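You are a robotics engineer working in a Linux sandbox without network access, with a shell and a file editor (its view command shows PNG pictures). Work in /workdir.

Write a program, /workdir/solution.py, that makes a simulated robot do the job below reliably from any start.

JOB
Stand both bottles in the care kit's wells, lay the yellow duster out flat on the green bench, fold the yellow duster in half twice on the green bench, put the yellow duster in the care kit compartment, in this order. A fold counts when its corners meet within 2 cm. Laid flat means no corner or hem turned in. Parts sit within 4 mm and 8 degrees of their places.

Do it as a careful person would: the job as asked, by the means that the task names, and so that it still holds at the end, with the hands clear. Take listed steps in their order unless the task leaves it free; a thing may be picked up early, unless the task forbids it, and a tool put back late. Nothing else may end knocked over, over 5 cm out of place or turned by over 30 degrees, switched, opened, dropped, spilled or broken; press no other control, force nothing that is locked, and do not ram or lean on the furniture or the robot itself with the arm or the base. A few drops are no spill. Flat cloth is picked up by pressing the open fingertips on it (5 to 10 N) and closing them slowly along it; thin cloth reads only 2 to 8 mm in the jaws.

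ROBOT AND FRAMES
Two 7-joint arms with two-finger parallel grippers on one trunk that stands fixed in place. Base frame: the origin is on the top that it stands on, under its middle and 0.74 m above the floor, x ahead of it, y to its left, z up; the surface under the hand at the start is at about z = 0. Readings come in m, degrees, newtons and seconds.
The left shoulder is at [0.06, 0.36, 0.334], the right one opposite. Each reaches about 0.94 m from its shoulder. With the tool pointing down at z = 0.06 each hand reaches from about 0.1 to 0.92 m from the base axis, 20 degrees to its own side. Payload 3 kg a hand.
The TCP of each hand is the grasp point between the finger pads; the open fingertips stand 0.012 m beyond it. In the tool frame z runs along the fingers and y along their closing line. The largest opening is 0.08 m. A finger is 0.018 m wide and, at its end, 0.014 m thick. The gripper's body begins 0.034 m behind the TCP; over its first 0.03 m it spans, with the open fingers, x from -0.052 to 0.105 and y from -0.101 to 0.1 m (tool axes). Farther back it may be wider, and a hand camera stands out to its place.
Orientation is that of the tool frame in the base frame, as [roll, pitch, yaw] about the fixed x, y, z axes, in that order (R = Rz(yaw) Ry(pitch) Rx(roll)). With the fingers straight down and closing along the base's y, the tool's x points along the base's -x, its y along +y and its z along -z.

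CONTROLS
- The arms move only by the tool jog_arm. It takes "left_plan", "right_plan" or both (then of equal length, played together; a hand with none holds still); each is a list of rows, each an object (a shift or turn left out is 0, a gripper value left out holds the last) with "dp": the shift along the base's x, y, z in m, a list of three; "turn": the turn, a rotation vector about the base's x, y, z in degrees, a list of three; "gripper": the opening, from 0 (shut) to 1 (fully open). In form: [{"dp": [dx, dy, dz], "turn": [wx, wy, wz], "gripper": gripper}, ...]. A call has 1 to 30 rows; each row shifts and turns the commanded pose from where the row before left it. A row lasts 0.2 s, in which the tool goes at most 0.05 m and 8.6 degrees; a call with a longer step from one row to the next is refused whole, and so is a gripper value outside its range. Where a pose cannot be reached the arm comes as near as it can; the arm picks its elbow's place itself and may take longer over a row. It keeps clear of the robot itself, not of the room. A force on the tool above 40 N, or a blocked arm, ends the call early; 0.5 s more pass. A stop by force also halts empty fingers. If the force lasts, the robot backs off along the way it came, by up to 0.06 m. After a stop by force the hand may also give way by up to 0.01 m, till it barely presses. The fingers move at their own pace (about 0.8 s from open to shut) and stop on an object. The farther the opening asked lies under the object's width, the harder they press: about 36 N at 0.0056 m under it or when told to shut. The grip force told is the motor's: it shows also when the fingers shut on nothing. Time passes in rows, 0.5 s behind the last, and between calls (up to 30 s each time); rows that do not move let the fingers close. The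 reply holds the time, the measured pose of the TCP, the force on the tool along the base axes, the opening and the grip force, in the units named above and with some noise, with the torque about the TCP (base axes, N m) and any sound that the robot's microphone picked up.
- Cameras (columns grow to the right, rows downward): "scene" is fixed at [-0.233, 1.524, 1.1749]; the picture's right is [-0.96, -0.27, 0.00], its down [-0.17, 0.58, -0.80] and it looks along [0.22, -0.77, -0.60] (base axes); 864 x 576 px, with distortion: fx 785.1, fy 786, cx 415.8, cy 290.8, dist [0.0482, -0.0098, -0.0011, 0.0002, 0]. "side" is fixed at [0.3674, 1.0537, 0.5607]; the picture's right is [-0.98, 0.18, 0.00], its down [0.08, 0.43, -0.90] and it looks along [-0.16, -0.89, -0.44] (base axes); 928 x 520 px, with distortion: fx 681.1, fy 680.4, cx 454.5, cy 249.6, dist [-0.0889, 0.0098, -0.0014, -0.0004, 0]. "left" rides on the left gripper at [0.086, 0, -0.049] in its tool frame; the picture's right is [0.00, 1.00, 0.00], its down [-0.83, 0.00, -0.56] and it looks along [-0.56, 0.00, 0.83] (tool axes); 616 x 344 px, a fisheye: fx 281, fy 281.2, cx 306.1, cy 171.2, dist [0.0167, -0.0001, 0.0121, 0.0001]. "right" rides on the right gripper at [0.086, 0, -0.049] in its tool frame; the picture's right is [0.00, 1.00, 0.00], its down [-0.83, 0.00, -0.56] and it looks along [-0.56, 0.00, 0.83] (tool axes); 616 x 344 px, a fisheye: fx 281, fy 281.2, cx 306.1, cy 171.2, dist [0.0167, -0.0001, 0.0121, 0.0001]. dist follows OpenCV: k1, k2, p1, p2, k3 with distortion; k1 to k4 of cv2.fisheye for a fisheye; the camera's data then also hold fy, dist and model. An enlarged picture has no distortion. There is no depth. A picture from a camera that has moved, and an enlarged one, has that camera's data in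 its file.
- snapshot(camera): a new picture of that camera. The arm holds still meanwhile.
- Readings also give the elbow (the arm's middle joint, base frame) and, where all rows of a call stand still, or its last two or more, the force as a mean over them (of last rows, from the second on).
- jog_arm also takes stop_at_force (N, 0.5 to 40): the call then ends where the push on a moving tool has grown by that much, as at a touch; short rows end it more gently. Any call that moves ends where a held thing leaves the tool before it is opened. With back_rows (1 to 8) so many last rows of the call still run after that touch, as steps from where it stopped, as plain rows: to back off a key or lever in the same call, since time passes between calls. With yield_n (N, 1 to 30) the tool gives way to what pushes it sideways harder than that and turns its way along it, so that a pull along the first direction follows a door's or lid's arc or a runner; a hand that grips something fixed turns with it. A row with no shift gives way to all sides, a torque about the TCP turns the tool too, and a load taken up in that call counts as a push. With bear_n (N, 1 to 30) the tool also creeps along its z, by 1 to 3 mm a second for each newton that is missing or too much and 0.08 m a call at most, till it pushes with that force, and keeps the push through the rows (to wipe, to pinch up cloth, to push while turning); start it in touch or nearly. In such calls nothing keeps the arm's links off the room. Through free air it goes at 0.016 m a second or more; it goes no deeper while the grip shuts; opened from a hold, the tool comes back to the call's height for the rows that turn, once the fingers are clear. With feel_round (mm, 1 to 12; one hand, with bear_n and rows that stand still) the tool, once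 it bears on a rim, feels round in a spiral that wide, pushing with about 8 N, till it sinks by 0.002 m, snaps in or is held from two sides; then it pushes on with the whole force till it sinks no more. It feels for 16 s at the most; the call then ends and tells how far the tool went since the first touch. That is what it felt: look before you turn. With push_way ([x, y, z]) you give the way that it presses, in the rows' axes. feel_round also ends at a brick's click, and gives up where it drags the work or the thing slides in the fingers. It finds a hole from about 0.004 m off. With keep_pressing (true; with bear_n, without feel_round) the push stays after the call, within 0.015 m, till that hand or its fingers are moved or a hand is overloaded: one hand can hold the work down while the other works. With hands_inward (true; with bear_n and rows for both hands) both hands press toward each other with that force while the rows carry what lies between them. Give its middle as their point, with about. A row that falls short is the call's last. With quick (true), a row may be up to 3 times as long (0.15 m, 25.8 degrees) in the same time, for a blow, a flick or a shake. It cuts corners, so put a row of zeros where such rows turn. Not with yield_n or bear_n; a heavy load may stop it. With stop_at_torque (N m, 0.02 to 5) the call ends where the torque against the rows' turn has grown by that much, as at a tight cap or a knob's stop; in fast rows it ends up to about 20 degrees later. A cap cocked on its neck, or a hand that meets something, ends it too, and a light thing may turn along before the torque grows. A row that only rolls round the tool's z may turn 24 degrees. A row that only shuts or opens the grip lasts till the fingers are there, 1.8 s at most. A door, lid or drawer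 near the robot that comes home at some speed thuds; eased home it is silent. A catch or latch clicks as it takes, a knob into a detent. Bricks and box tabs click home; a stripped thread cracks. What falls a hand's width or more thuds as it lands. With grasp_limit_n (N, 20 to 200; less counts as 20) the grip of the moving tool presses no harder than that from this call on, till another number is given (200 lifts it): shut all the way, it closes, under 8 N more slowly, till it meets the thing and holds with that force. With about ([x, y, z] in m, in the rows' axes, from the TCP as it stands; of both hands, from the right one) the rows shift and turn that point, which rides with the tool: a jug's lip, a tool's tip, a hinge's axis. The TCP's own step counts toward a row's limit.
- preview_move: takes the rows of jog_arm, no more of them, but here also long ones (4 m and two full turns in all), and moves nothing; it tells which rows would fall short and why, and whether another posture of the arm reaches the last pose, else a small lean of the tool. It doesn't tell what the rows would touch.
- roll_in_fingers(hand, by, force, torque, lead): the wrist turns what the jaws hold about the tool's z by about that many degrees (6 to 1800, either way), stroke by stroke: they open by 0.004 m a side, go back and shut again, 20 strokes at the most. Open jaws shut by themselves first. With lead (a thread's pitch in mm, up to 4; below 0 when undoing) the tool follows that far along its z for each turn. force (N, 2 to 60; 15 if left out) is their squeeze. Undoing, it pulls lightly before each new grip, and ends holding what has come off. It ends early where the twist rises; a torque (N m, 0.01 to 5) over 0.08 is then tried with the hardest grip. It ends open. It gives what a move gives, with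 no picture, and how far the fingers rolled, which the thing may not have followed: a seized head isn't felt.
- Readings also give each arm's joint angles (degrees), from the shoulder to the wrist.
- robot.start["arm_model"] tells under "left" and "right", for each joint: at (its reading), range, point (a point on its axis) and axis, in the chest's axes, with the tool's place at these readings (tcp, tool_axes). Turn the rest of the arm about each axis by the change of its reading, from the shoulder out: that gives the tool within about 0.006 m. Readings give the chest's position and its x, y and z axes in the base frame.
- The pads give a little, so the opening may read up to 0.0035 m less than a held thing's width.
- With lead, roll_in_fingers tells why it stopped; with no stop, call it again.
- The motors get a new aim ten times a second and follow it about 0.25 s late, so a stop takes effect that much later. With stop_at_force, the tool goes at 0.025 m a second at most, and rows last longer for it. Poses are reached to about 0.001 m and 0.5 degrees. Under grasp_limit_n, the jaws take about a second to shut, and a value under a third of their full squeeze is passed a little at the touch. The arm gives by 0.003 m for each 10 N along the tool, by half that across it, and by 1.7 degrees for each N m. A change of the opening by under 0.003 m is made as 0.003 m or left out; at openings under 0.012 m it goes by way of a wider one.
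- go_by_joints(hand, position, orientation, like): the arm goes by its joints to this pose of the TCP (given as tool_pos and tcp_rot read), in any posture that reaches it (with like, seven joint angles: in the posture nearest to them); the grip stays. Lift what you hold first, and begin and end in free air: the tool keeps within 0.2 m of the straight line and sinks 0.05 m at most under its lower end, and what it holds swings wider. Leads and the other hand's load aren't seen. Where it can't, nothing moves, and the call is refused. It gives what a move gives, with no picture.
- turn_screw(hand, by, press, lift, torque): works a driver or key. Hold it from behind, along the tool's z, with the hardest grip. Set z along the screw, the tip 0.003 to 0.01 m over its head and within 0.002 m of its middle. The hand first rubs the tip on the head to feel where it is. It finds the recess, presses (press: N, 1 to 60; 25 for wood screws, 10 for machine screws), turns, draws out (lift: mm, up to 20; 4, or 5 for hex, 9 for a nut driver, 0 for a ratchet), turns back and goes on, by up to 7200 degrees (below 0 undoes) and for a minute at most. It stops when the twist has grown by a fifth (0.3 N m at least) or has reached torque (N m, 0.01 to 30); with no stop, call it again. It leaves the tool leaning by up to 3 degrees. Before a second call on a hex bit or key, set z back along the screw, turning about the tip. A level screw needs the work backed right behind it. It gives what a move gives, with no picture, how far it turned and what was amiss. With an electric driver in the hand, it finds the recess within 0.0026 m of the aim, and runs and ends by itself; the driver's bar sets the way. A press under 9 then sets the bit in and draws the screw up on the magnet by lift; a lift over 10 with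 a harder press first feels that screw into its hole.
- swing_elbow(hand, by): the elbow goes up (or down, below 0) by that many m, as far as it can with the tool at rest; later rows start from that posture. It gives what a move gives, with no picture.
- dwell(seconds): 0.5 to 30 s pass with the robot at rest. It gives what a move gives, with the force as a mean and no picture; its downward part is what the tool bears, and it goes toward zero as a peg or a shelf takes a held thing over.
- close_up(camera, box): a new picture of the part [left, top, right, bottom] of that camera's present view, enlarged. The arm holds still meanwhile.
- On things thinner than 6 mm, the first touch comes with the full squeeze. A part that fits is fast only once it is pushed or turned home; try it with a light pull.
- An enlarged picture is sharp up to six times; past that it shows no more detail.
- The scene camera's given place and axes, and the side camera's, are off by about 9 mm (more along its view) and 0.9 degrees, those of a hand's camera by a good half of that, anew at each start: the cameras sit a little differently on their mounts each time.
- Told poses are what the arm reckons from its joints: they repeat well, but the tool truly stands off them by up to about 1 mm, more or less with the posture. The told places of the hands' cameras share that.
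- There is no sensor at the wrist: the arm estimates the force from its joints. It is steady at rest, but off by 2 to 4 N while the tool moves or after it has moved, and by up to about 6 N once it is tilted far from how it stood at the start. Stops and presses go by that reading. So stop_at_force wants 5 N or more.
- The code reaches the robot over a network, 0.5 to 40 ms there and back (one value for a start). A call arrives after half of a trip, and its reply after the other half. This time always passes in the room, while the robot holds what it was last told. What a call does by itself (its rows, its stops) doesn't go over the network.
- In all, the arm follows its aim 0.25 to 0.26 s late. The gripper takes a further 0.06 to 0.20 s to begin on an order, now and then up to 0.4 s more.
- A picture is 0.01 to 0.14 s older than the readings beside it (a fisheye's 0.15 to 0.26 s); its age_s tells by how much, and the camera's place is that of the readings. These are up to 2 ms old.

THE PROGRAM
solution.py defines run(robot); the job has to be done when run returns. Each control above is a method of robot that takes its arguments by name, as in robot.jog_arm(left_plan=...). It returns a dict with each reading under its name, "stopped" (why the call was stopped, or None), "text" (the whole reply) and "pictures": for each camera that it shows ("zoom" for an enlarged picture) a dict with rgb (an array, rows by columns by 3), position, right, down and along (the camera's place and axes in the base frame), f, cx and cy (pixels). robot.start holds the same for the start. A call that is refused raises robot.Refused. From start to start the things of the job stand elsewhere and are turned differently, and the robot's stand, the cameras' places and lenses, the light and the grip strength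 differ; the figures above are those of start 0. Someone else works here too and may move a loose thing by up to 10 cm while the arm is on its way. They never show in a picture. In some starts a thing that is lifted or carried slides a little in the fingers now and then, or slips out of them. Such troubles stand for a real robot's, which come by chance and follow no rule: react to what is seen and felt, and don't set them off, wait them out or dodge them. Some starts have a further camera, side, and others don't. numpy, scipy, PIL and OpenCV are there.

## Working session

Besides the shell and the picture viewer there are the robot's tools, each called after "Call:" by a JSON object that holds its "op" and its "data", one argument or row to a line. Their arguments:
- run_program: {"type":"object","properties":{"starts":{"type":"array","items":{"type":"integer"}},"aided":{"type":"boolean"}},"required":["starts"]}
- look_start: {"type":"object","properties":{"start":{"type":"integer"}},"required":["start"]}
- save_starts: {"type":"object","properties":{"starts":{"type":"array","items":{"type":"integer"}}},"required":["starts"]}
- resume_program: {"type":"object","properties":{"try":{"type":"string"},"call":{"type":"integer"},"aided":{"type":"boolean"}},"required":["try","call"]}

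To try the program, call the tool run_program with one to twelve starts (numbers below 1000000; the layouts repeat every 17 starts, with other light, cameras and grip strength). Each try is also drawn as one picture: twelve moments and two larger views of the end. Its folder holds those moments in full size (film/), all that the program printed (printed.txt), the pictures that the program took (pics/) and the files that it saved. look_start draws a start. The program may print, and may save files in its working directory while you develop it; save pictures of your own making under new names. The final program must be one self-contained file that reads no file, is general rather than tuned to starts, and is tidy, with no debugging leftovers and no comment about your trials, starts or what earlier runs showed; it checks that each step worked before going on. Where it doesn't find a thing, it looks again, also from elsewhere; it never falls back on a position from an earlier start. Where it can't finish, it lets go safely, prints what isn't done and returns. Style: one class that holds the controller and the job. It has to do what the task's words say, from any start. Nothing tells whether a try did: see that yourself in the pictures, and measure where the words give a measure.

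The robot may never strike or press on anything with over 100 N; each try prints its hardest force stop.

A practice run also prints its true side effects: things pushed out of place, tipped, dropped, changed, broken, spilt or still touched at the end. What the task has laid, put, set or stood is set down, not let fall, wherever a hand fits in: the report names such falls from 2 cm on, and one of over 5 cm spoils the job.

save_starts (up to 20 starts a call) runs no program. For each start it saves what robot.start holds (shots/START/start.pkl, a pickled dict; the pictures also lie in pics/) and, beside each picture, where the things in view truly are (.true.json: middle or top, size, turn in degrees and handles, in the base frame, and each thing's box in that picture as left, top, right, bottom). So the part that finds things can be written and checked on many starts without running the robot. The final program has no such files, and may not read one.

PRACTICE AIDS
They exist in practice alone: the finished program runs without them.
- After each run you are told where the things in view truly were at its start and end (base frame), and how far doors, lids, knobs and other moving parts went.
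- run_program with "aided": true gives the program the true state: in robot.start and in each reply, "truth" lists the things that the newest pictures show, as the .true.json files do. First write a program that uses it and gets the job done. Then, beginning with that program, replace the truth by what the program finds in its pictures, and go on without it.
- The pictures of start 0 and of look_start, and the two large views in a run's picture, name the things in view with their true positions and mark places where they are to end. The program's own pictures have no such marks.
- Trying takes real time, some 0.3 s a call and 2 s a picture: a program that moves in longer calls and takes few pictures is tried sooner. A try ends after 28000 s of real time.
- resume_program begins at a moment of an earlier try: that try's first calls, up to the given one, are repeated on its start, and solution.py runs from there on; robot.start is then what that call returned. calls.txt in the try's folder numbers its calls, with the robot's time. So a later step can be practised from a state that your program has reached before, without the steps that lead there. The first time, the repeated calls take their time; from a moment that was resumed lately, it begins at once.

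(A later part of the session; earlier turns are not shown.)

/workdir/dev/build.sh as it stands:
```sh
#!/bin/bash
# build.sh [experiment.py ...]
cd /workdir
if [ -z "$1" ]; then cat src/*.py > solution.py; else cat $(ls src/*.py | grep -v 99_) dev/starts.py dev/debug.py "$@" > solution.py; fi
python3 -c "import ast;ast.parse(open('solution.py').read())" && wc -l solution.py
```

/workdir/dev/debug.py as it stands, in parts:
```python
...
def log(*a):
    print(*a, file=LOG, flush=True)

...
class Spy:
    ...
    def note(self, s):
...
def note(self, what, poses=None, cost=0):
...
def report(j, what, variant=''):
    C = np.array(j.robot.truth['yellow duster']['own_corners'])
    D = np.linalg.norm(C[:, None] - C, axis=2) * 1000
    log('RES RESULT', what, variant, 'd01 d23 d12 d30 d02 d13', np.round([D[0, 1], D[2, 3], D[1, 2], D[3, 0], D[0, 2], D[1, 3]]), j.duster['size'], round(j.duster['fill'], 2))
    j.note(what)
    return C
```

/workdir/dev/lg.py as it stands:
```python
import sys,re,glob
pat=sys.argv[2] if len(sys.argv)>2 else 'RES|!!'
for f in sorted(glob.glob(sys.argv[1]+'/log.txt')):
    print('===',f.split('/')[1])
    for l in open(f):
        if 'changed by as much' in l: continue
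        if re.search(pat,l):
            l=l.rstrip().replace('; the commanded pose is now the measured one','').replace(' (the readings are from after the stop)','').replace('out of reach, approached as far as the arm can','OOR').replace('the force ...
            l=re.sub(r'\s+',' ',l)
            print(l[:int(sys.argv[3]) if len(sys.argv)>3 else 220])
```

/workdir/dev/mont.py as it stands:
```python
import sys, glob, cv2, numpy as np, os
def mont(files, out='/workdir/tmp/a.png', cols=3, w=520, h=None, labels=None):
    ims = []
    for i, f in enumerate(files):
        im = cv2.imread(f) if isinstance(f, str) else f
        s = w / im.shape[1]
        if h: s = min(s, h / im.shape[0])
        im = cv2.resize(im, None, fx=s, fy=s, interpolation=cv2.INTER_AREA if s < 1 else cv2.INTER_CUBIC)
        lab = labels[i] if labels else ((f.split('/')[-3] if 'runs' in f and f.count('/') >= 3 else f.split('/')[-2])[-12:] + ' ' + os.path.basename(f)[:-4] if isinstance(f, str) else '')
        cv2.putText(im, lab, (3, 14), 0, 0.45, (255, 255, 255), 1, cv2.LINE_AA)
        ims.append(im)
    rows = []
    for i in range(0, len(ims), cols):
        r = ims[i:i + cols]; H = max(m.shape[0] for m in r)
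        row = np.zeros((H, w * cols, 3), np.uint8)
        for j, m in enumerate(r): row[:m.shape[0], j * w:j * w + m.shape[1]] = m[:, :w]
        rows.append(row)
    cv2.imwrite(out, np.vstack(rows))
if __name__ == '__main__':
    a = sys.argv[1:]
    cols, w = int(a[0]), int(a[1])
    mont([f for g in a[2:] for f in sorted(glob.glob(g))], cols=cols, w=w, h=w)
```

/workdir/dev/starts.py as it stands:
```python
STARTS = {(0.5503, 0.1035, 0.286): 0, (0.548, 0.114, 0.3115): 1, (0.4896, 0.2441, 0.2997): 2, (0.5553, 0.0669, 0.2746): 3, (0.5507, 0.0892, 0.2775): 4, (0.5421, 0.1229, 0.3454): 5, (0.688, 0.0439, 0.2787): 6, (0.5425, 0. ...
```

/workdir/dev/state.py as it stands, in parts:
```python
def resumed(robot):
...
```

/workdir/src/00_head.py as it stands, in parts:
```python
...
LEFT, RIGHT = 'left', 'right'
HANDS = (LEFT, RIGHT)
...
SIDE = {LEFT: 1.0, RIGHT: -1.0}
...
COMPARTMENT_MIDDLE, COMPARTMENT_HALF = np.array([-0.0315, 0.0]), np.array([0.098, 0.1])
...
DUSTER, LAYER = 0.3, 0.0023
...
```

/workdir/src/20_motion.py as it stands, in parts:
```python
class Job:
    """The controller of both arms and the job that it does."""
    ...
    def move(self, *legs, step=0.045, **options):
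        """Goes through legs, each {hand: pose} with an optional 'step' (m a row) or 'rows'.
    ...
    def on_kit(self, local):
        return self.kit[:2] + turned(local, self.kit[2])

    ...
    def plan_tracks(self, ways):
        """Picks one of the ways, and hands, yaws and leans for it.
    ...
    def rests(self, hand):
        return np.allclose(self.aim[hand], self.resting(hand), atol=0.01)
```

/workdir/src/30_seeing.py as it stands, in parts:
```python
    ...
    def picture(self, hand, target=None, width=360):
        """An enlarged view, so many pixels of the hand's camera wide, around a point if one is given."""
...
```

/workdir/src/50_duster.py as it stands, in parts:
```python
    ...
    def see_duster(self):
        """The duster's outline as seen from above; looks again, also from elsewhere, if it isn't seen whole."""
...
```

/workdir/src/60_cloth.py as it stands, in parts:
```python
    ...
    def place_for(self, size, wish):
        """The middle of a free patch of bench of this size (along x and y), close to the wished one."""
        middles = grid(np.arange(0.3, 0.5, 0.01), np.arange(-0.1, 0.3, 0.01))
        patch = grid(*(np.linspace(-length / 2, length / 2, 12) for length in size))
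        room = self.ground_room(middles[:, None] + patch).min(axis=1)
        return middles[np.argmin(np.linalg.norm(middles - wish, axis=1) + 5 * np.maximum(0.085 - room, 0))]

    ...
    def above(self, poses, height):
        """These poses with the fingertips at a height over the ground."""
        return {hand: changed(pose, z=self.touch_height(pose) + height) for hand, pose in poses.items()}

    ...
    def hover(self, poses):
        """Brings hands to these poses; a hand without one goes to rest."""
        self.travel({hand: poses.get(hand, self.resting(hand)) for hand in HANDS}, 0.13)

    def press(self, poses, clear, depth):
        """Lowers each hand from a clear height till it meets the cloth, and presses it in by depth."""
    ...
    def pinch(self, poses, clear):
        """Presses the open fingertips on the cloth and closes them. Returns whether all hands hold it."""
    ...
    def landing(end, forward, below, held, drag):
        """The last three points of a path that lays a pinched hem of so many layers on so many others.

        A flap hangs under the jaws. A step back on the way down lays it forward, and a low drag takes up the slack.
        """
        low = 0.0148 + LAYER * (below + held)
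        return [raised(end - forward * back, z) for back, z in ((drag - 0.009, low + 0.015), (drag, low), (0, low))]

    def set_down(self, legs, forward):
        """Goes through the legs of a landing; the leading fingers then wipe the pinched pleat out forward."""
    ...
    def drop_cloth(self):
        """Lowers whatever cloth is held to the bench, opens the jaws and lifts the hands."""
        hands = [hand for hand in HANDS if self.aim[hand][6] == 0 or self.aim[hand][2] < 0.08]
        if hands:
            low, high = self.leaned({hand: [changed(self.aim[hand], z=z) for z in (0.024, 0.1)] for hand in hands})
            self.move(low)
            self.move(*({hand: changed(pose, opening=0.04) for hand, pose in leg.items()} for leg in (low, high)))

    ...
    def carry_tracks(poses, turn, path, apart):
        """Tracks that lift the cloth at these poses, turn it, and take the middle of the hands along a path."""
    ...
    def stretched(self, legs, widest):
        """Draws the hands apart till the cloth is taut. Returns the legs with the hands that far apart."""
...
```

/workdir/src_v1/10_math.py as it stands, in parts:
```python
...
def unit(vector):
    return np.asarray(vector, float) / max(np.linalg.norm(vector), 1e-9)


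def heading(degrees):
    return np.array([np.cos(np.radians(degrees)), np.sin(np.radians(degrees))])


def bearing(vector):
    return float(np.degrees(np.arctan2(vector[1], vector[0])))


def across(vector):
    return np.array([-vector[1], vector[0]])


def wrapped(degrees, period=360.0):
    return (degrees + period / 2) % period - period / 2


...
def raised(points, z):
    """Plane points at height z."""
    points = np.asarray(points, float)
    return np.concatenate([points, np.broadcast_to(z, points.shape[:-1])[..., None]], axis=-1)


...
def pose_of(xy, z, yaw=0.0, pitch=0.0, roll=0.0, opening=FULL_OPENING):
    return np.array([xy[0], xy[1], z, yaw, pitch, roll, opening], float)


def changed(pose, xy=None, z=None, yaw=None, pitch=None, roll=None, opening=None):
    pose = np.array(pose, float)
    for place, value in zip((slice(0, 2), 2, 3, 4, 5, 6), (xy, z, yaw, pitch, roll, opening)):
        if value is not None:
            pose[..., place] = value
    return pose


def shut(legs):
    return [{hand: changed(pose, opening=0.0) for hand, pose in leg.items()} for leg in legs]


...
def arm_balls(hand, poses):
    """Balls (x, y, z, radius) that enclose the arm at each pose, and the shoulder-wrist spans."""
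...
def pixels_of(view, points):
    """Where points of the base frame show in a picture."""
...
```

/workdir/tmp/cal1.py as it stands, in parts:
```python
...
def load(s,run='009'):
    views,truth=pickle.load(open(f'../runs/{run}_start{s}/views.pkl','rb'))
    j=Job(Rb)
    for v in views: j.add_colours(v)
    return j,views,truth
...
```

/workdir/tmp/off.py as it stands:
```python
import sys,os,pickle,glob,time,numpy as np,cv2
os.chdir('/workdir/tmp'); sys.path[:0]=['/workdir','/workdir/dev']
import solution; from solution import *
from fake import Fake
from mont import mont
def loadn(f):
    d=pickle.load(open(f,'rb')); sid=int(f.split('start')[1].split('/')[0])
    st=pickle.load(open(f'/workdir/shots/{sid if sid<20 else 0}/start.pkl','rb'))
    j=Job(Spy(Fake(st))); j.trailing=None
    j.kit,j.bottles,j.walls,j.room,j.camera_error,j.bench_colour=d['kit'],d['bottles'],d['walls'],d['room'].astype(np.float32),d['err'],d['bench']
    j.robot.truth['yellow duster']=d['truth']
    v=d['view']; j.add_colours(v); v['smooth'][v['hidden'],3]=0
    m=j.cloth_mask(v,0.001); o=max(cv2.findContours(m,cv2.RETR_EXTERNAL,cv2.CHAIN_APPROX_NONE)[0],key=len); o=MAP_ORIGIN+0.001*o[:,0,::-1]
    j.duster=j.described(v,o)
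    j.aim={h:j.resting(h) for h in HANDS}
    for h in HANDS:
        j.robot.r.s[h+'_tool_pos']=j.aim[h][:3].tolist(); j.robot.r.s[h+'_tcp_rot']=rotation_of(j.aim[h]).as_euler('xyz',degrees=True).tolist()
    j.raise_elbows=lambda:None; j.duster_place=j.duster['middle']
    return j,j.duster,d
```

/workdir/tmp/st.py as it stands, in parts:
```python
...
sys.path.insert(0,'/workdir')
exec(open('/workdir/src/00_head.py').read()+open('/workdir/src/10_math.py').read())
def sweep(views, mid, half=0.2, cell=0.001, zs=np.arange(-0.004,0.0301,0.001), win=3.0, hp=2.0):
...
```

View /workdir/tmp/a.png

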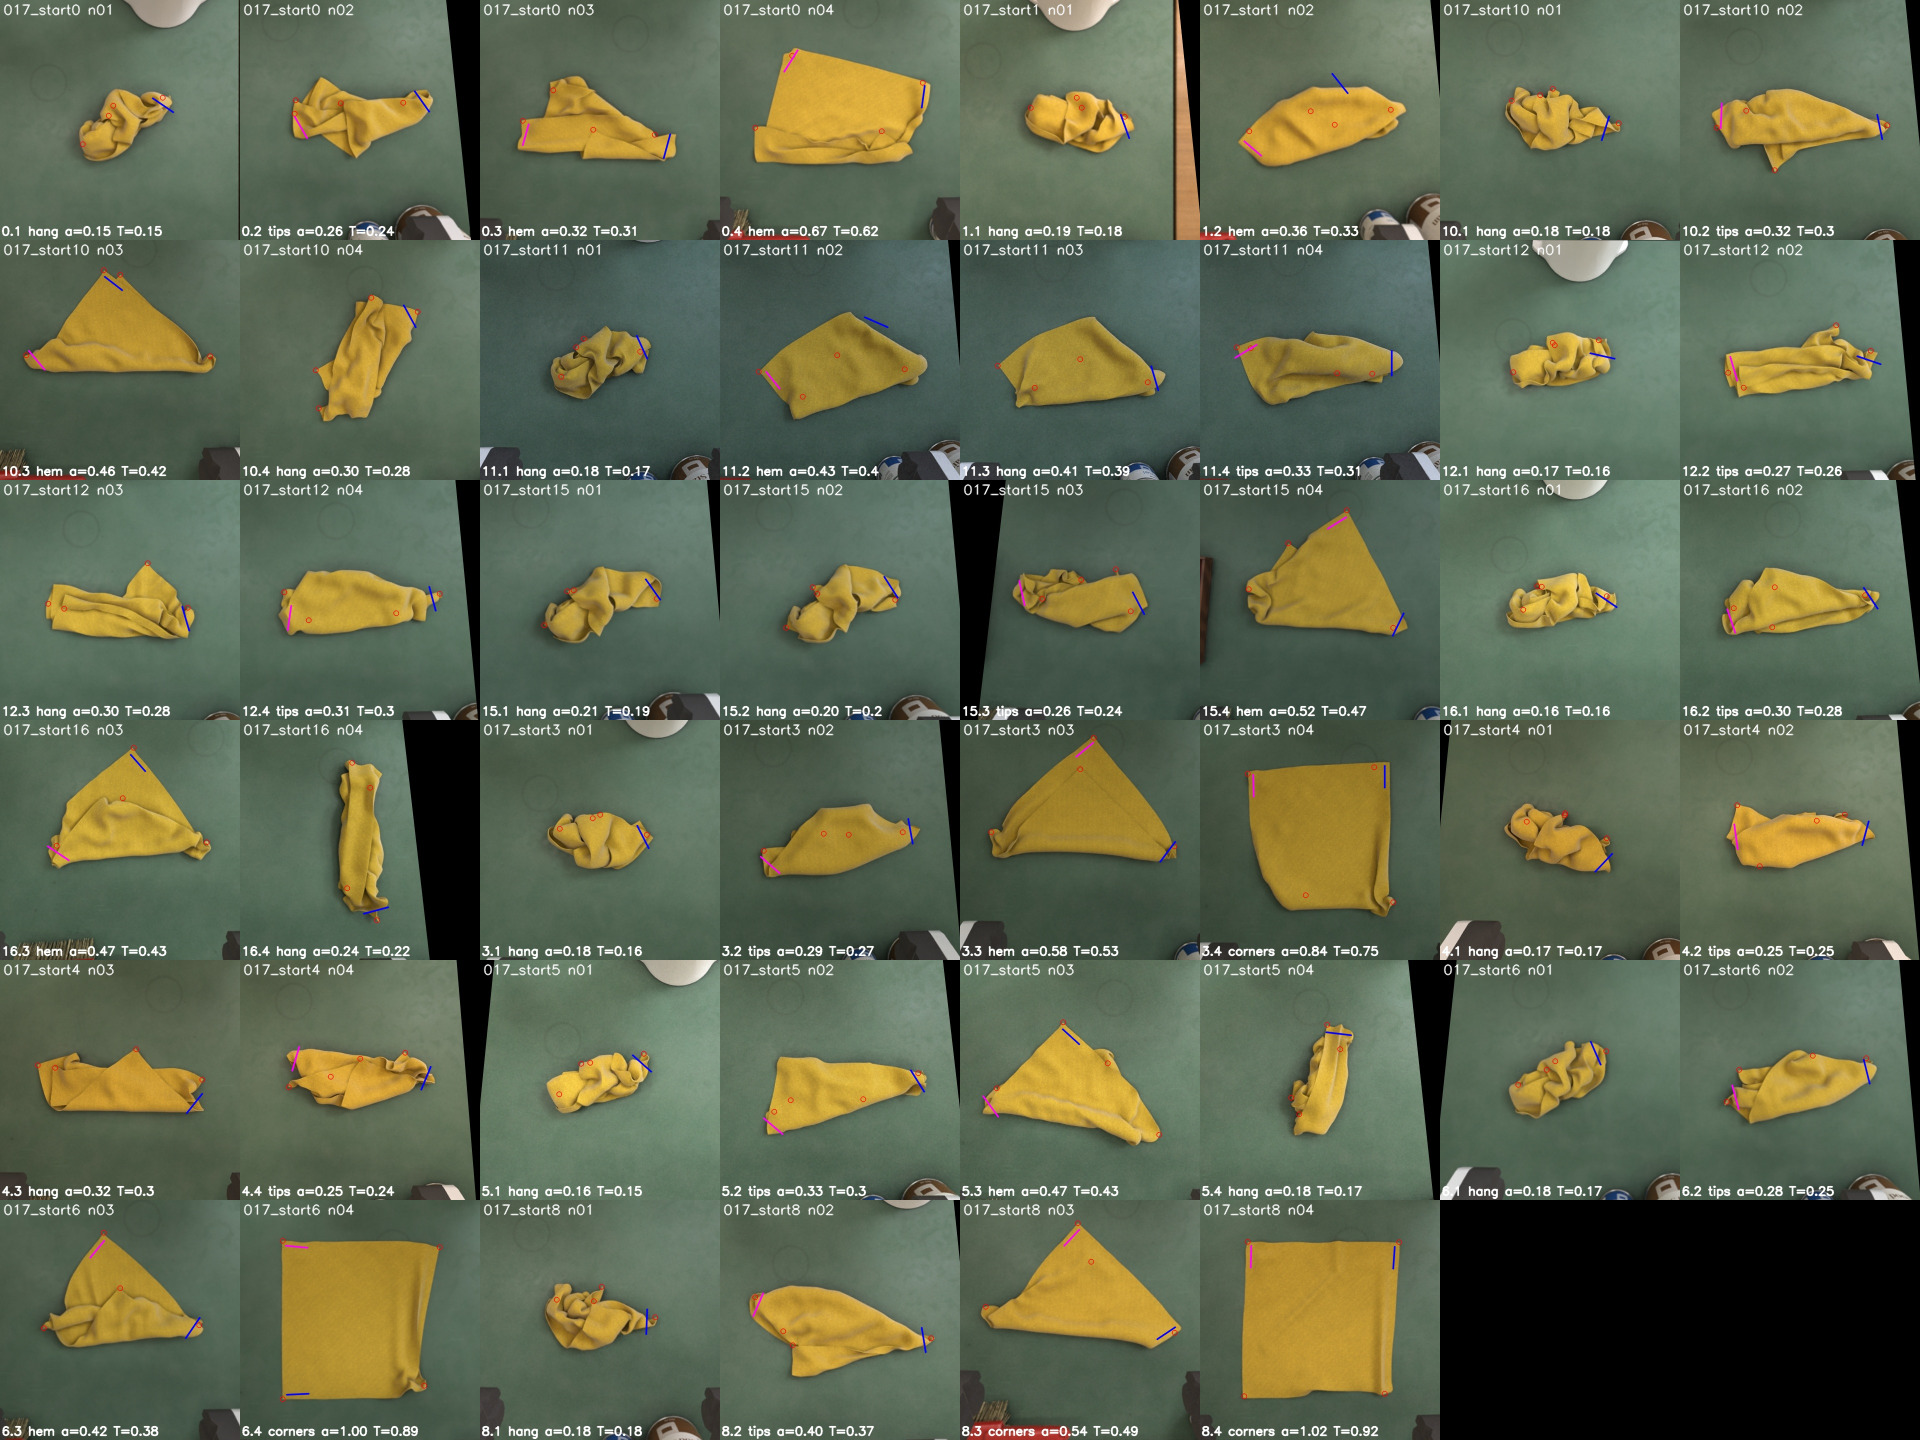

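```bash
cd /workdir; mkdir -p src_v2 && cp src/*.py src_v2/; cat >> dev/debug.py <<'E'

def glance(j, tag):
    if not getattr(j, 'peeking', False): return
    j.peeks = getattr(j, 'peeks', 0) + 1
    hands = [h for h in HANDS if not j.rests(h)]
    mid = np.mean([j.aim[h][:3] for h in hands], axis=0); mid[2] = mid[2] / 2 + 0.01
    for cam in ('scene',):
        if not hasattr(j, 'fixed'):
            j.fixed = j.robot.snapshot(camera=cam)['pictures'][cam]
        c = j.fixed
        p = pixels_of(dict(c, place=np.array(c['position']), axes=np.array([c['right'], c['down'], c['along']]).T), mid)
        r = 0.2 * c['f'] / np.linalg.norm(mid - c['position'])
        v = j.robot.close_up(camera=cam, box=[int(p[0] - r), int(p[1] - 0.75 * r), int(p[0] + r), int(p[1] + 0.75 * r)])['pictures']['zoom']
        cv2.imwrite(f'g{j.peeks:03d}_{tag}.jpg', cv2.resize(v['rgb'][..., ::-1], (480, 360), interpolation=cv2.INTER_AREA))
    log('RES glance', j.peeks, tag, j.robot.truth['yellow duster']['own_corners'], [j.state[h + '_opening'] for h in hands], [j.aim[h][:3] for h in hands])
Job.glance = glance
E
cat > src/70_fold.py <<'E'

    # ------------------------------------------------------------------ folding the duster

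    def lay_down(self, legs, forward):
        """Trails doubled cloth down along the legs, and tips the pinched crease forward out of the jaws."""
        self.glance('hanging')
        if self.move(*legs[:2], step=0.02):
            self.glance('touching')
        if self.move(*legs[2:], {'rows': 1}, step=0.02):
            self.glance('laid')
            poses = {hand: self.aim[hand] for hand in legs[-1]}
            self.move(*({hand: changed(pose, xy=pose[:2] + forward * ahead, opening=opening) for hand, pose in poses.items()}
                        for ahead, opening in ((0.008, 0.02), (0.018, 0.04), (0.028, 0.056))), {'rows': 2},
                      {**{hand: changed(pose, xy=pose[:2] + forward * 0.04, z=pose[2] + 0.003, opening=0.056) for hand, pose in poses.items()}, 'step': 0.01})
            self.glance('opened')
        self.drop_cloth()

    @staticmethod
    def gliding_path(end, forward, length, ground):
        """A path on which cloth that hangs this long touches the ground on the move and is drawn out."""
        travel = 1.25 * length + 0.05
        return [raised(end - forward * back, 0.012 + z) for back, z in (
            (travel, length + 0.05), (travel, length + 0.02 + ground), (travel - 0.04, length - 0.01 + ground),
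            (0.42 * travel, length / 2 + ground), (0.025, ground + 0.012), (0, ground + 0.004))]

    def fold(self, duster, layers):
        """Lifts the duster along its middle, so that its halves hang side by side, and lays them down as one."""
        frame, ways, courses = duster['frame'], [], []
        width, bias = self.V['w'][layers - 1], self.V['bias'][layers - 1]
        for turns in range(4):
            corners = np.roll(frame, turns, axis=0)
            ends = (corners[0] + corners[1]) / 2, (corners[2] + corners[3]) / 2
            ahead, length = unit(corners[1] - corners[0]), np.linalg.norm(corners[1] - corners[0])
            crease = ends[1] - ends[0]
            if length < np.linalg.norm(crease) - 0.05:
                continue
            inset = unit(crease) * self.V['inset'][layers - 1]
            points = [ends[0] + inset, ends[1] - inset] if self.V['hands'][layers - 1] == 2 else [np.mean(ends, axis=0)]
            poses = [pose_of(point - bias * ahead, 0.014, bearing(ahead) - 90, opening=width) for point in points]
            for angle in range(0, 360, 90):
                forward, turn = heading(angle), wrapped(angle - bearing(ahead))
                if abs(turn) < 120:
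                    size = np.abs(forward) * (length / 2 + 0.06) + np.abs(across(forward)) * np.linalg.norm(crease)
                    middle = self.place_for(size, (0.4, 0.04))
                    hanging = (length - width) / 2
                    path = self.gliding_path(middle + forward * (length / 4 - width / 2), forward, hanging, 2 * layers * LAYER)
                    apart = np.linalg.norm(points[0] - points[-1]) if len(points) > 1 else None
                    ways.append((abs(turn) / 60, self.carry_tracks(poses, turn, path, apart), [0] * len(poses)))
                    courses.append((middle, forward))
        cost, index, legs = self.plan_tracks(ways)
        self.note('fold', legs[0], cost)
        self.hover(legs[1])
        if self.pinch(legs[0], 0.016) and self.move(*shut(legs[1:5]), step=0.025):
            self.duster_place, forward = courses[index]
            if len(legs[0]) > 1:
                self.lay_down(self.stretched(shut(legs[5:]), np.linalg.norm(self.aim[LEFT][:2] - self.aim[RIGHT][:2]) + 0.02), forward)
            else:
                self.lay_down(shut(legs[5:]), forward)
        self.drop_cloth()
        return forward

    # ------------------------------------------------------------------ putting the duster away

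    def put_away(self, duster, toward):
        """Lifts the folded duster by its last crease, which faces this way, and trails it into the compartment."""
        frame, middle, ways, courses = duster['frame'], self.on_kit(COMPARTMENT_MIDDLE), [], []
        width, inset = self.V['w'][2], self.V['inset'][2]
        edge = max((frame + np.roll(frame, 1, axis=0)) / 2, key=lambda point: point @ toward)
        inward, half = unit(duster['middle'] - edge), np.linalg.norm(duster['middle'] - edge)
        pose = pose_of(edge + (inset + width / 2) * inward, 0.014, bearing(inward) - 90, opening=width)
        for angle in self.kit[2] + np.array([0, 90, 180, 270]):
            forward, turn = heading(angle), wrapped(angle - bearing(-inward))
            end, hang = middle + forward * (half - inset - width + 0.005), 2 * half - inset - width + 0.008
            path = [raised(end - forward * back, z) for back, z in (
                (hang, hang + 0.17), (hang + 0.01, hang + 0.03), (hang / 2, hang / 2 + 0.035))]
            path += self.landing(end, forward, 0, 4, 0.015)
            ways.append((abs(turn) / 200, self.carry_tracks([pose], turn, path, None), [0]))
            courses.append(forward)
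        cost, index, legs = self.plan_tracks(ways)
        forward = courses[index]
        self.note('away', legs[0], cost)
        self.hover(legs[1])
        if self.pinch(legs[0], 0.025) and self.move(*shut(legs[1:3]), step=0.02):
            self.glance('lifted')
            self.move(*shut(legs[3:6]), step=0.03)
            self.duster_place = middle
            self.glance('over')
            if self.move(*shut(legs[6:-3]), step=0.02):
                self.set_down(legs[-3:], forward)
        self.drop_cloth()
E
cat > dev/e_study.py <<'E'

def run(robot):
    j = resumed(robot); j.peeking = True; j.peek = lambda *a: None
    j.V = V = dict(w=(0.044, 0.056, 0.056), bias=(0.003, 0.004), inset=(0.018, 0.022, 0.008), hands=(2, 1))
    d = j.see_duster()
    j.fold(d, 1); d = j.see_duster(); report(j, 'F1')
    f = j.fold(d, 2); d = j.see_duster(); report(j, 'F2')
    j.put_away(d, f); d = j.see_duster(); report(j, 'PUT')
E
dev/build.sh dev/state.py dev/e_study.py; cat tmp/off3.py; cat dev/fake.py
```

```text
1449 solution.py
from off import *
import random
j,d,_=loadn('/workdir/runs/013_start13/n09.pkl')
j.corners_seen=lambda e,f:e
j.V=dict(delta=(0,0),w=(0.044,0.056,0.05))
j.fold(d,(90,270),1,[0.01]*4)
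h=dict(d,frame=np.array([[0.54,0.1],[0.24,0.1],[0.24,-0.05],[0.54,-0.05]]))
j.fold(h,(0,180),2,[0.01,0.01,0.028,0.028])
h=dict(d,frame=np.array([[0.45,0.1],[0.3,0.1],[0.3,-0.05],[0.45,-0.05]]),size=np.array([.15,.15]),middle=np.array([0.375,0.025]))
for m in ('corner','edge'): j.put_away(h,1,m)
n=[0]
def see():
    n[0]+=1
    if n[0]>2: raise TimeUp
    return d
j.see_duster=see
try: j.lay_flat()
except TimeUp: pass
"""a kinematic stand-in for the robot: replays a picture, to catch slips of the pen offline"""
import sys,os,pickle,numpy as np
from scipy.spatial.transform import Rotation
class Fake:
    Refused=Exception
    def __init__(s,start):
        s.start=start; s.s={k:v for k,v in start.items() if k!='pictures'}; s.rows=0
    def jog_arm(s,**kw):
        st=dict(s.s); st['stopped']=None; st['text']='clock'
        for h in ('left','right'):
            if h+'_plan' in kw:
                assert 1<=len(kw[h+'_plan'])<=30
                p=np.array(st[h+'_tool_pos']); r=Rotation.from_euler('xyz',st[h+'_tcp_rot'],degrees=True)
                for row in kw[h+'_plan']:
                    assert np.linalg.norm(row['dp'])<=0.05 and np.linalg.norm(row['turn'])<=8.6,row
                    p=p+row['dp']; r=Rotation.from_rotvec(row['turn'],degrees=True)*r
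                    st[h+'_opening']=max(row['gripper']*0.08,0.002)
                st[h+'_tool_pos']=p.round(4).tolist(); st[h+'_tcp_rot']=r.as_euler('xyz',degrees=True).tolist(); n=len(kw[h+'_plan'])
        st['clock']+=0.2*n+0.5; s.s=st
        return st
```

```bash
cd /workdir; cat > tmp/off3.py <<'E'
from off import *
j,d,_=loadn('/workdir/runs/013_start13/n09.pkl')
j.V=dict(w=(0.044, 0.056, 0.056), bias=(0.003, 0.004), inset=(0.018, 0.022, 0.008), hands=(2, 1))
print(j.fold(d,1))
h=dict(d,frame=np.array([[0.48,0.2],[0.32,0.2],[0.32,-0.1],[0.48,-0.1]]))
print(j.fold(h,2))
h=dict(d,frame=np.array([[0.45,0.1],[0.3,0.1],[0.3,-0.05],[0.45,-0.05]]),size=np.array([.15,.15]),middle=np.array([0.375,0.025]))
j.put_away(h,np.array([0,1.]))
E
cd tmp && python3 off3.py && grep RES log.txt | cut -c1-220
```

```text
[0. 1.]
[-0. -1.]
RES note 1 fold 0.3 1.099 1.0 call 0 rt 1
RES pinch 0 {'right': (0.002, 0.0, array([ 0.539,  0.056, -0.211,  0.   ,  0.044])), 'left': (0.002, 0.2, array([ 0.255,  0.057, -0.211,  0.   ,  0.044]))}
RES stretch 0.284 0.3 [0.0, 0.0, 0.0] [0.0, 0.0, 0.0]
RES note 2 fold 0.0 1.099 1.0 call 13 rt 1
RES pinch 0 {'left': (0.002, 0.2, array([0.4  , 0.054, 0.   , 0.   , 0.056]))}
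RES note 3 away 1.2 1.099 1.0 call 24 rt 1
RES pinch 0 {'right': (0.002, 0.0, array([0.375, 0.064, 0.   , 0.   , 0.056]))}
```

Call:
{"op": "resume_program", "data": {
  "try": "013_start13",
  "call": 176,
  "aided": true
}}

```text
start 13: the program ran to its end; ended at 412 s after 60 calls; force stops 1, the hardest at 40 N; side effects: none; picture: runs/019_start13/film.png
truly, at the start (base frame, m): wooden care kit middle [0.302, -0.543, 0.015], turned -167.0 degrees; white polish bottle middle [0.425, -0.246, 0.057], turned 151.0 degrees; yellow oil bottle middle [0.258, -0.317, 0.049], turned -66.0 degrees; yellow duster middle [0.426, 0.201, 0.023], its own corners [[0.376, 0.192, 0.001], [0.466, 0.11, 0.001], [0.397, 0.157, 0.022], [0.382, 0.324, 0.001]], 18% lying open; green bench top [0.338, -0.09, 0.0], turned 90.0 degrees; care kit compartment top [0.333, -0.536, 0.005], turned -167.0 degrees; hand brush middle [0.67, -0.11, 0.039], turned -86.0 degrees; small enamel tin middle [0.675, 0.3, 0.036], turned -120.0 degrees; wood stain tin middle [0.66, 0.41, 0.059], turned -80.0 degrees
truly, at the end (base frame, m): wooden care kit middle [0.305, -0.546, 0.015], turned -168.0 degrees; white polish bottle middle [0.218, -0.613, 0.062], turned 150.0 degrees; yellow oil bottle middle [0.198, -0.52, 0.054], turned -76.0 degrees; yellow duster middle [0.325, -0.538, 0.013], its own corners [[0.23, -0.473, 0.006], [0.245, -0.466, 0.008], [0.238, -0.511, 0.011], [0.267, -0.482, 0.006]], 25% lying open; green bench top [0.338, -0.09, 0.0], turned 90.0 degrees; care kit compartment top [0.336, -0.539, 0.005], turned -168.0 degrees; wood stain tin middle [0.66, 0.41, 0.059], turned -80.0 degrees; small enamel tin middle [0.675, 0.3, 0.036],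 turned -120.0 degrees
```

```bash
cd /workdir; python3 dev/lg.py 'runs/019_start*' 'RES|!!' 260;  python3 dev/mont.py 5 384 'runs/019_start13/g*.jpg' 'runs/019_start13/n*.jpg'
```

```text
=== 019_start13
RES note 1 fold 0.3 1.1 1.0 call 2 rt 4
RES pinch 0 {'right': (0.0023, 45.0, ([ 0.539, 0.056, -0.631, 0. , 0.044])), 'left': (0.0025, 16.1, ([ 0.254, 0.059, -0.631, 0. , 0.044]))}
RES stretch 0.284 0.287 [4.2, -0.5, -1.0] [-3.9, -1.8, 0.1]
RES glance 1 hanging [[0.557, -0.132, 0.045], [0.262, -0.117, 0.046], [0.255, -0.131, 0.048], [0.55, -0.144, 0.06]] [0.0025, 0.0023] [([ 0.255, -0.124, 0.201]), ([ 0.546, -0.125, 0.199])]
RES glance 2 touching [[0.559, -0.098, 0.001], [0.241, -0.096, 0.001], [0.247, -0.101, 0.001], [0.549, -0.102, 0.006]] [0.0025, 0.0023] [([ 0.257, -0.085, 0.145]), ([ 0.543, -0.085, 0.145])]
RES glance 3 laid [[0.559, -0.039, 0.001], [0.242, -0.039, 0.001], [0.248, -0.043, 0.004], [0.548, -0.023, 0.003]] [0.0025, 0.0023] [([0.257, 0.098, 0.021]), ([0.543, 0.098, 0.021])]
RES glance 4 opened [[0.563, -0.036, 0.001], [0.246, -0.034, 0.001], [0.252, -0.038, 0.004], [0.55, -0.021, 0.003]] [0.0559, 0.0559] [([0.257, 0.138, 0.024]), ([0.543, 0.138, 0.024])]
RES RESULT F1 d01 d23 d12 d30 d02 d13 [317. 307. 8. 20. 311. 312.] [0.163 0.317] 0.96
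RES note 2 F1 0 0.553 0.52 call 22 rt 106
RES note 3 fold 0.5 0.553 0.52 call 22 rt 106
RES pinch 0 {'left': (0.0085, 40.1, ([ 0.4 , 0.04 , -89.056, 0. , 0.056]))}
RES glance 5 hanging [[0.239, 0.012, 0.014], [0.233, 0.02, 0.016], [0.222, 0.013, 0.037], [0.239, 0.006, 0.032]] [0.0035] [([0.238, 0.04 , 0.192])]
RES glance 6 touching [[0.265, 0.008, 0.001], [0.236, 0.026, 0.001], [0.242, 0.013, 0.005], [0.282, 0.006, 0.005]] [0.0035] [([0.278, 0.04 , 0.142])]
RES glance 7 laid [[0.299, -0.006, 0.001], [0.299, -0.009, 0.002], [0.32, -0.014, 0.007], [0.349, -0.016, 0.001]] [0.0035] [([0.451, 0.04 , 0.025])]
RES glance 8 opened [[0.302, -0.006, 0.001], [0.302, -0.009, 0.002], [0.323, -0.015, 0.008], [0.351, -0.017, 0.001]] [0.0564] [([0.491, 0.04 , 0.028])]
RES RESULT F2 d01 d23 d12 d30 d02 d13 [ 3. 29. 23. 50. 24. 50.] [0.16 0.182] 0.89
RES note 4 F2 0 0.289 0.26 call 39 rt 210
RES note 5 away 1.3 0.289 0.26 call 39 rt 210
RES pinch 0 {'right': (0.0071, 35.3, ([ 0.455, 0.039, 82.258, 0. , 0.056]))}
RES glance 9 lifted [[0.372, -0.162, 0.058], [0.363, -0.161, 0.061], [0.344, -0.164, 0.105], [0.386, -0.16, 0.074]] [0.0069] [([ 0.408, -0.12 , 0.207])]
RES glance 10 over [[0.214, -0.442, 0.035], [0.208, -0.445, 0.04], [0.213, -0.411, 0.087], [0.242, -0.449, 0.037]] [0.0064] [([ 0.31 , -0.434, 0.156])]
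 !! row 2 (right hand): F> 40 N [] q=[-20.6, -11.4, 18.8, 134.0, 3.3, 66.9, -4.3] [4.8, 19.7, -35.0, 155.1, 14.4, 17.1, -57.8]
RES RESULT PUT d01 d23 d12 d30 d02 d13 [17. 41. 46. 38. 39. 27.] [0.16 0.182] 0.88
RES note 6 PUT 0 0.285 0.25 call 60 rt 343
```

View /workdir/tmp/a.png

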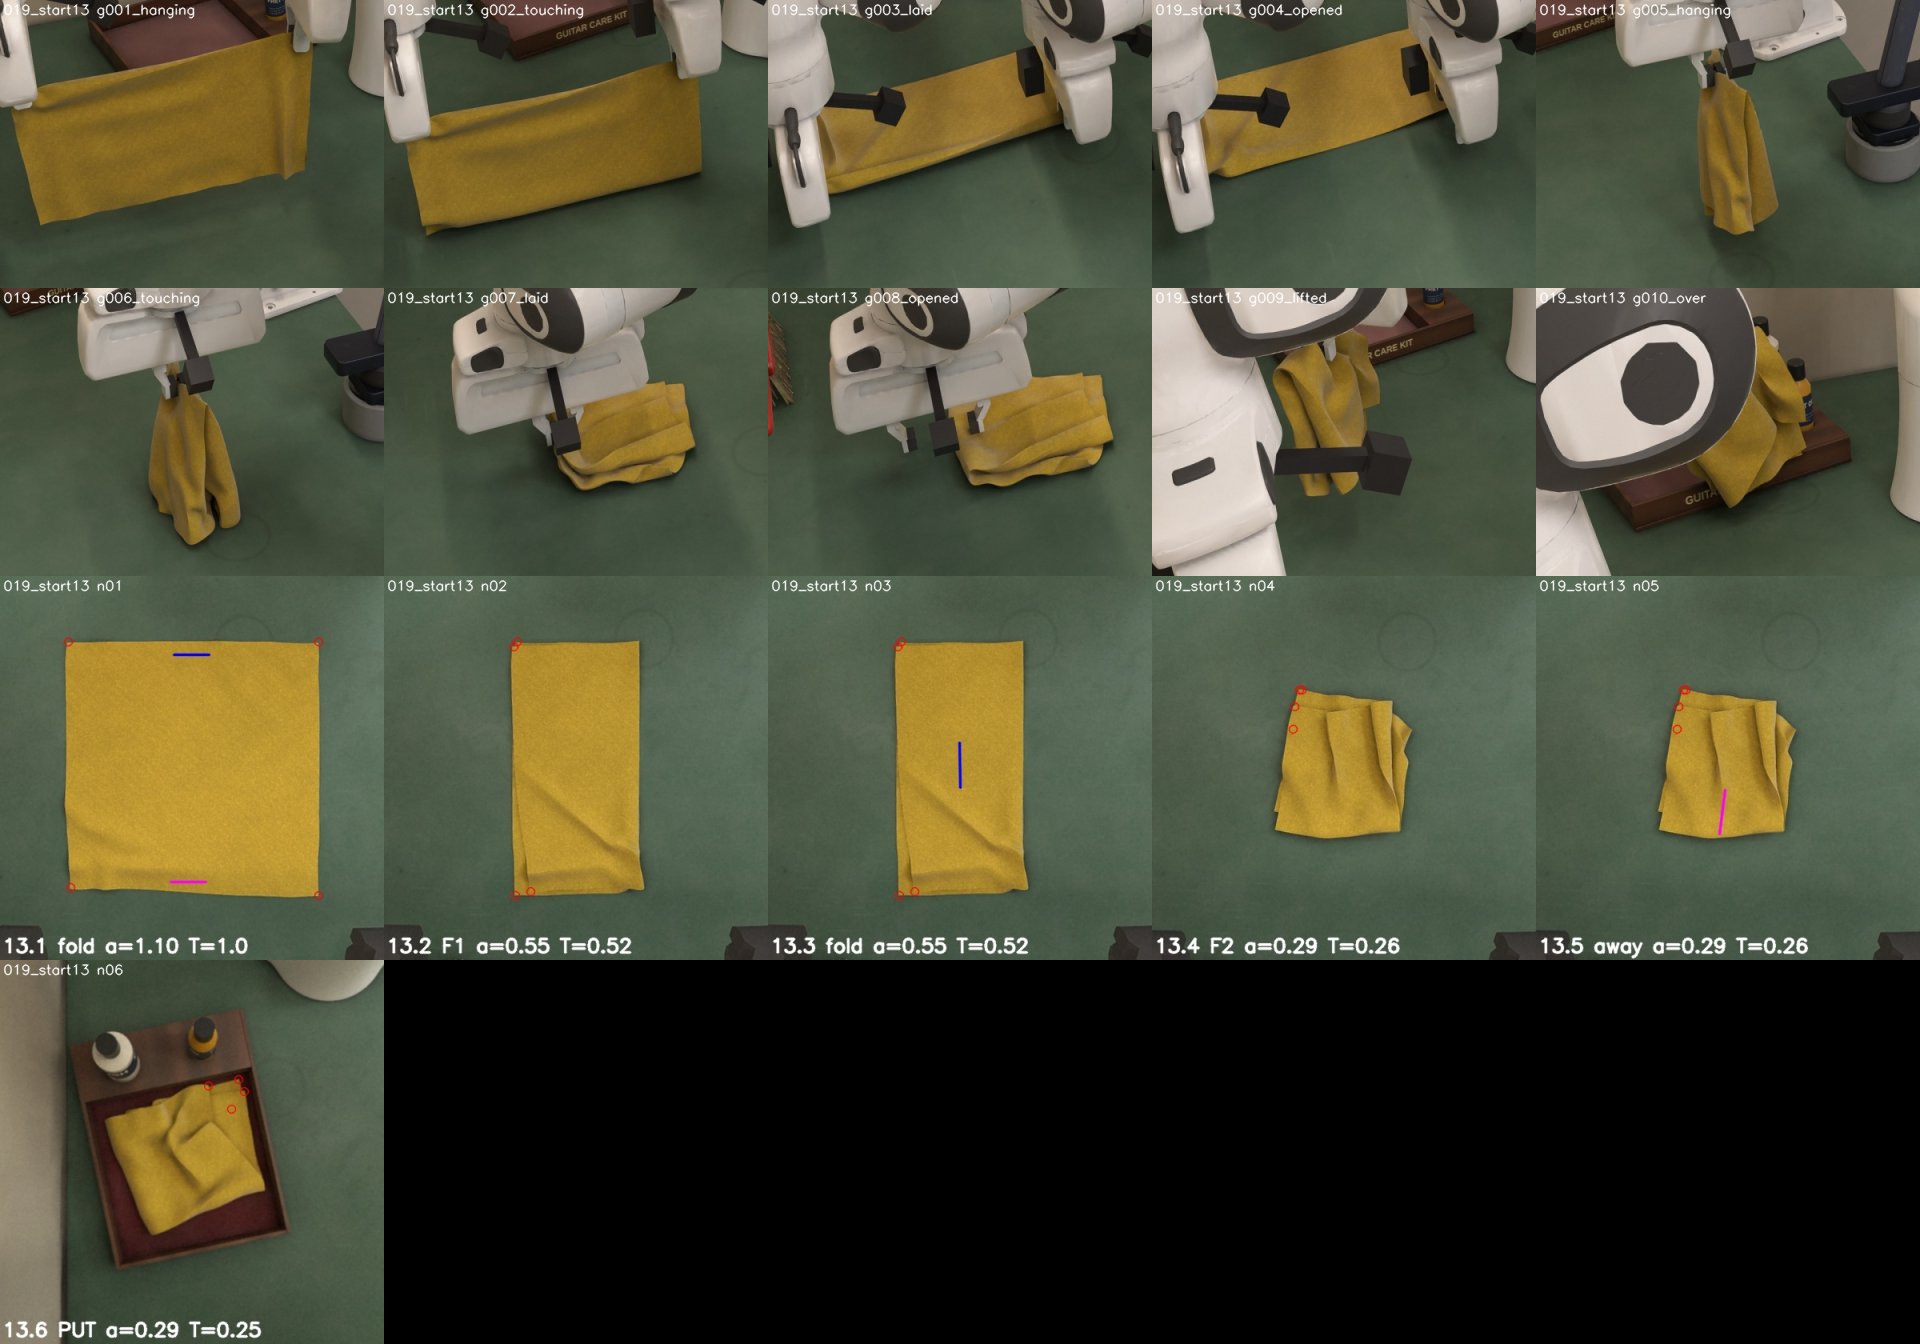

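```bash
cd /workdir; cat > tmp/kits.py <<'E'
import json,glob,numpy as np,cv2,sys
sys.path.insert(0,'/workdir')
exec(open('/workdir/src/00_head.py').read()+open('/workdir/src/10_math.py').read())
import pickle
K={}
for s in range(17):
    T={}
    for f in glob.glob(f'/workdir/shots/{s}/pics/*.true.json'):
        d=json.load(open(f)); d=d if isinstance(d,list) else d.get('things',d)
        for t in d: T[t['name']]=t
    k=T['wooden care kit']; c=T['care kit compartment']
    if s==0: print(k,c)
    cc=np.array(c.get('top',c.get('centre')))[:2]; yaw=k.get('turn',k.get('yaw'))
    K[s]=(*k['centre'][:2],yaw)
    print(s,np.round(k['centre'][:2],3),yaw,'comp',cc.round(3),'dL',round(np.linalg.norm(cc-[0.06,0.36]),3),'dR',round(np.linalg.norm(cc-[0.06,-0.36]),3),'bearing from L',round(bearing(cc-[0.06,0.36])))
pickle.dump(K,open('/workdir/tmp/kits.pkl','wb'))
for pitch in (0,10,20,30,45,60):
  for z in (0.02,0.05,0.15):
    r=np.arange(0.5,1.1,0.005); P=np.array([pose_of((0.06+x,0.36),z,0,-pitch) for x in r]); P2=changed(P,pitch=pitch)
    print(pitch,z,[round(r[arm_balls('left',p)[1]<0.69].max(),3) for p in (P,P2)],end=' | ')
  print()
E
python3 tmp/kits.py; python3 dev/mont.py 6 320 'shots/?/pics/000_scene.png' 'shots/1[0-6]/pics/000_scene.png'
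```

```text
{'name': 'wooden care kit', 'centre': [0.361, -0.444, 0.015], 'size': [0.27, 0.21, 0.03], 'yaw': 8.0, 'tilt': 0, 'foot_top_z': [0.0, 0.03], 'box': [-22, -52, 65, 90]} {'name': 'care kit compartment', 'top': [0.33, -0.448, 0.005], 'size': [0.196, 0.2], 'yaw': 8.0}
0 [ 0.361 -0.444] 8.0 comp [ 0.33  -0.448] dL 0.852 dR 0.284 bearing from L -72
1 [ 0.456 -0.476] 3.0 comp [ 0.424 -0.477] dL 0.913 dR 0.382 bearing from L -66
2 [ 0.326 -0.388] 113.0 comp [ 0.338 -0.418] dL 0.826 dR 0.284 bearing from L -70
3 [ 0.281 -0.355] -6.0 comp [ 0.249 -0.351] dL 0.736 dR 0.189 bearing from L -75
4 [ 0.275 -0.436] 83.0 comp [ 0.272 -0.468] dL 0.855 dR 0.238 bearing from L -76
5 [ 0.27  -0.375] -98.0 comp [ 0.274 -0.344] dL 0.736 dR 0.215 bearing from L -73
6 [ 0.294 -0.37 ] 178.0 comp [ 0.325 -0.371] dL 0.778 dR 0.265 bearing from L -70
7 [ 0.307 -0.325] -65.0 comp [ 0.294 -0.296] dL 0.696 dR 0.243 bearing from L -70
8 [ 0.303 -0.425] 30.0 comp [ 0.275 -0.441] dL 0.829 dR 0.23 bearing from L -75
9 [ 0.295 -0.39 ] -106.0 comp [ 0.304 -0.359] dL 0.759 dR 0.244 bearing from L -71
10 [ 0.299 -0.427] -75.0 comp [ 0.29  -0.396] dL 0.79 dR 0.233 bearing from L -73
11 [ 0.335 -0.44 ] 150.0 comp [ 0.363 -0.456] dL 0.87 dR 0.318 bearing from L -70
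12 [ 0.292 -0.364] -88.0 comp [ 0.291 -0.332] dL 0.73 dR 0.233 bearing from L -72
13 [ 0.302 -0.543] -167.0 comp [ 0.333 -0.536] dL 0.937 dR 0.325 bearing from L -73
14 [ 0.315 -0.371] 115.0 comp [ 0.328 -0.4  ] dL 0.806 dR 0.271 bearing from L -71
15 [ 0.435 -0.181] -95.0 comp [ 0.437 -0.149] dL 0.633 dR 0.432 bearing from L -53
16 [ 0.282 -0.379] 58.0 comp [ 0.265 -0.406] dL 0.793 dR 0.21 bearing from L -75
0 0.02 [np.float64(0.77), np.float64(0.77)] | 0 0.05 [np.float64(0.77), np.float64(0.77)] | 0 0.15 [np.float64(0.775), np.float64(0.775)] | 
10 0.02 [np.float64(0.8), np.float64(0.73)] | 10 0.05 [np.float64(0.805), np.float64(0.735)] | 10 0.15 [np.float64(0.81), np.float64(0.735)] | 
20 0.02 [np.float64(0.825), np.float64(0.695)] | 20 0.05 [np.float64(0.83), np.float64(0.695)] | 20 0.15 [np.float64(0.84), np.float64(0.695)] | 
30 0.02 [np.float64(0.845), np.float64(0.655)] | 30 0.05 [np.float64(0.855), np.float64(0.655)] | 30 0.15 [np.float64(0.865), np.float64(0.655)] | 
45 0.02 [np.float64(0.86), np.float64(0.595)] | 45 0.05 [np.float64(0.87), np.float64(0.595)] | 45 0.15 [np.float64(0.89), np.float64(0.6)] | 
60 0.02 [np.float64(0.85), np.float64(0.535)] | 60 0.05 [np.float64(0.865), np.float64(0.54)] | 60 0.15 [np.float64(0.895), np.float64(0.55)] | 
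```

```bash
cd /workdir; cat > dev/e_study.py <<'E'

def corners(j):
    j.picture(LEFT, None, 360)
    return np.array(j.robot.truth['yellow duster']['own_corners'])

def run(robot):
    j = resumed(robot); j.peeking = True; j.peek = lambda *a: None
    j.V = V = dict(w=(0.044, 0.056, 0.056), bias=(0.003, 0.004), inset=(0.018, 0.022, 0.008), hands=(2, 1))
    d = j.see_duster()
    poses = {RIGHT: pose_of((0.539, 0.06), 0.014, 0, opening=0.044), LEFT: pose_of((0.254, 0.06), 0.014, 0, opening=0.044)}
    j.hover(j.above(poses, 0.03))
    for w, depth, slow, inset in ((0.044, 0.003, 0, 0), (0.044, 0.003, 1, 0), (0.044, 0.0015, 1, 0), (0.044, 0.005, 1, 0), (0.036, 0.003, 1, 0), (0.06, 0.003, 1, 0), (0.044, 0.003, 1, 0.015), (0.044, 0.003, 0, 0.015), (0.044, 0.003, 2, 0)):
        P = {h: changed(p, opening=w, xy=p[:2] + [inset * SIDE[h], 0]) for h, p in poses.items()}
        pressed = j.press(P, 0.016, depth)
        j.move(pressed, {'rows': 1})
        F = [j.state[h + '_wrist_force'] for h in HANDS]
        C0 = corners(j)
        if slow == 2:
            j.move(*shut([pressed]), {'rows': 1}, grasp_limit_n=30)
        elif slow:
            j.move(*[{h: changed(p, opening=o) for h, p in pressed.items()} for o in np.arange(w - 0.004, 0.0125, -0.004)], *shut([pressed]), {'rows': 1})
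        else:
            j.move(*shut([pressed]), {'rows': 1})
        C1 = corners(j)
        log('RES pinchtest', w, depth, slow, inset, F, [j.state[h + '_opening'] for h in HANDS], j.state['stopped'], 'dy', (C1 - C0)[:, 1] * 1000, 'dx', (C1 - C0)[:, 0] * 1000)
        j.glance('pinched')
        j.move(*[{h: changed(p, opening=o) for h, p in pressed.items()} for o in (w / 3, w * 2 / 3, w + 0.004)], {'rows': 2}, j.above({h: changed(p, opening=w + 0.004) for h, p in pressed.items()}, 0.02))
        log('RES after', corners(j)[:, :2].ravel())
E
dev/build.sh dev/state.py dev/e_study.py
```

```text
1469 solution.py
```

Call:
{"op": "resume_program", "data": {
  "try": "013_start13",
  "call": 176,
  "aided": true
}}

```text
start 13: the program ran to its end; ended at 487 s after 103 calls; force stops 0; side effects: none; picture: runs/020_start13/film.png
truly, at the start (base frame, m): wooden care kit middle [0.302, -0.543, 0.015], turned -167.0 degrees; white polish bottle middle [0.425, -0.246, 0.057], turned 151.0 degrees; yellow oil bottle middle [0.258, -0.317, 0.049], turned -66.0 degrees; yellow duster middle [0.426, 0.201, 0.023], its own corners [[0.376, 0.192, 0.001], [0.466, 0.11, 0.001], [0.397, 0.157, 0.022], [0.382, 0.324, 0.001]], 18% lying open; green bench top [0.338, -0.09, 0.0], turned 90.0 degrees; care kit compartment top [0.333, -0.536, 0.005], turned -167.0 degrees; hand brush middle [0.67, -0.11, 0.039], turned -86.0 degrees; small enamel tin middle [0.675, 0.3, 0.036], turned -120.0 degrees; wood stain tin middle [0.66, 0.41, 0.059], turned -80.0 degrees
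truly, at the end (base frame, m): wooden care kit middle [0.304, -0.544, 0.015], turned -167.0 degrees; white polish bottle middle [0.217, -0.612, 0.062], turned 151.0 degrees; yellow oil bottle middle [0.196, -0.52, 0.054], turned -76.0 degrees; yellow duster middle [0.407, 0.055, 0.002], its own corners [[0.58, 0.176, 0.001], [0.269, 0.224, 0.001], [0.245, -0.086, 0.003], [0.547, -0.105, 0.001]], 94% lying open; green bench top [0.338, -0.09, 0.0], turned 90.0 degrees; care kit compartment top [0.335, -0.537, 0.005], turned -167.0 degrees; hand brush middle [0.67, -0.11, 0.039], turned -86.0 degrees; small enamel tin middle [0.675, 0.3, 0.036], turned -120.0 degrees; wood stain tin middle [0.66, 0.41, 0.059], turned -80.0 degrees
```

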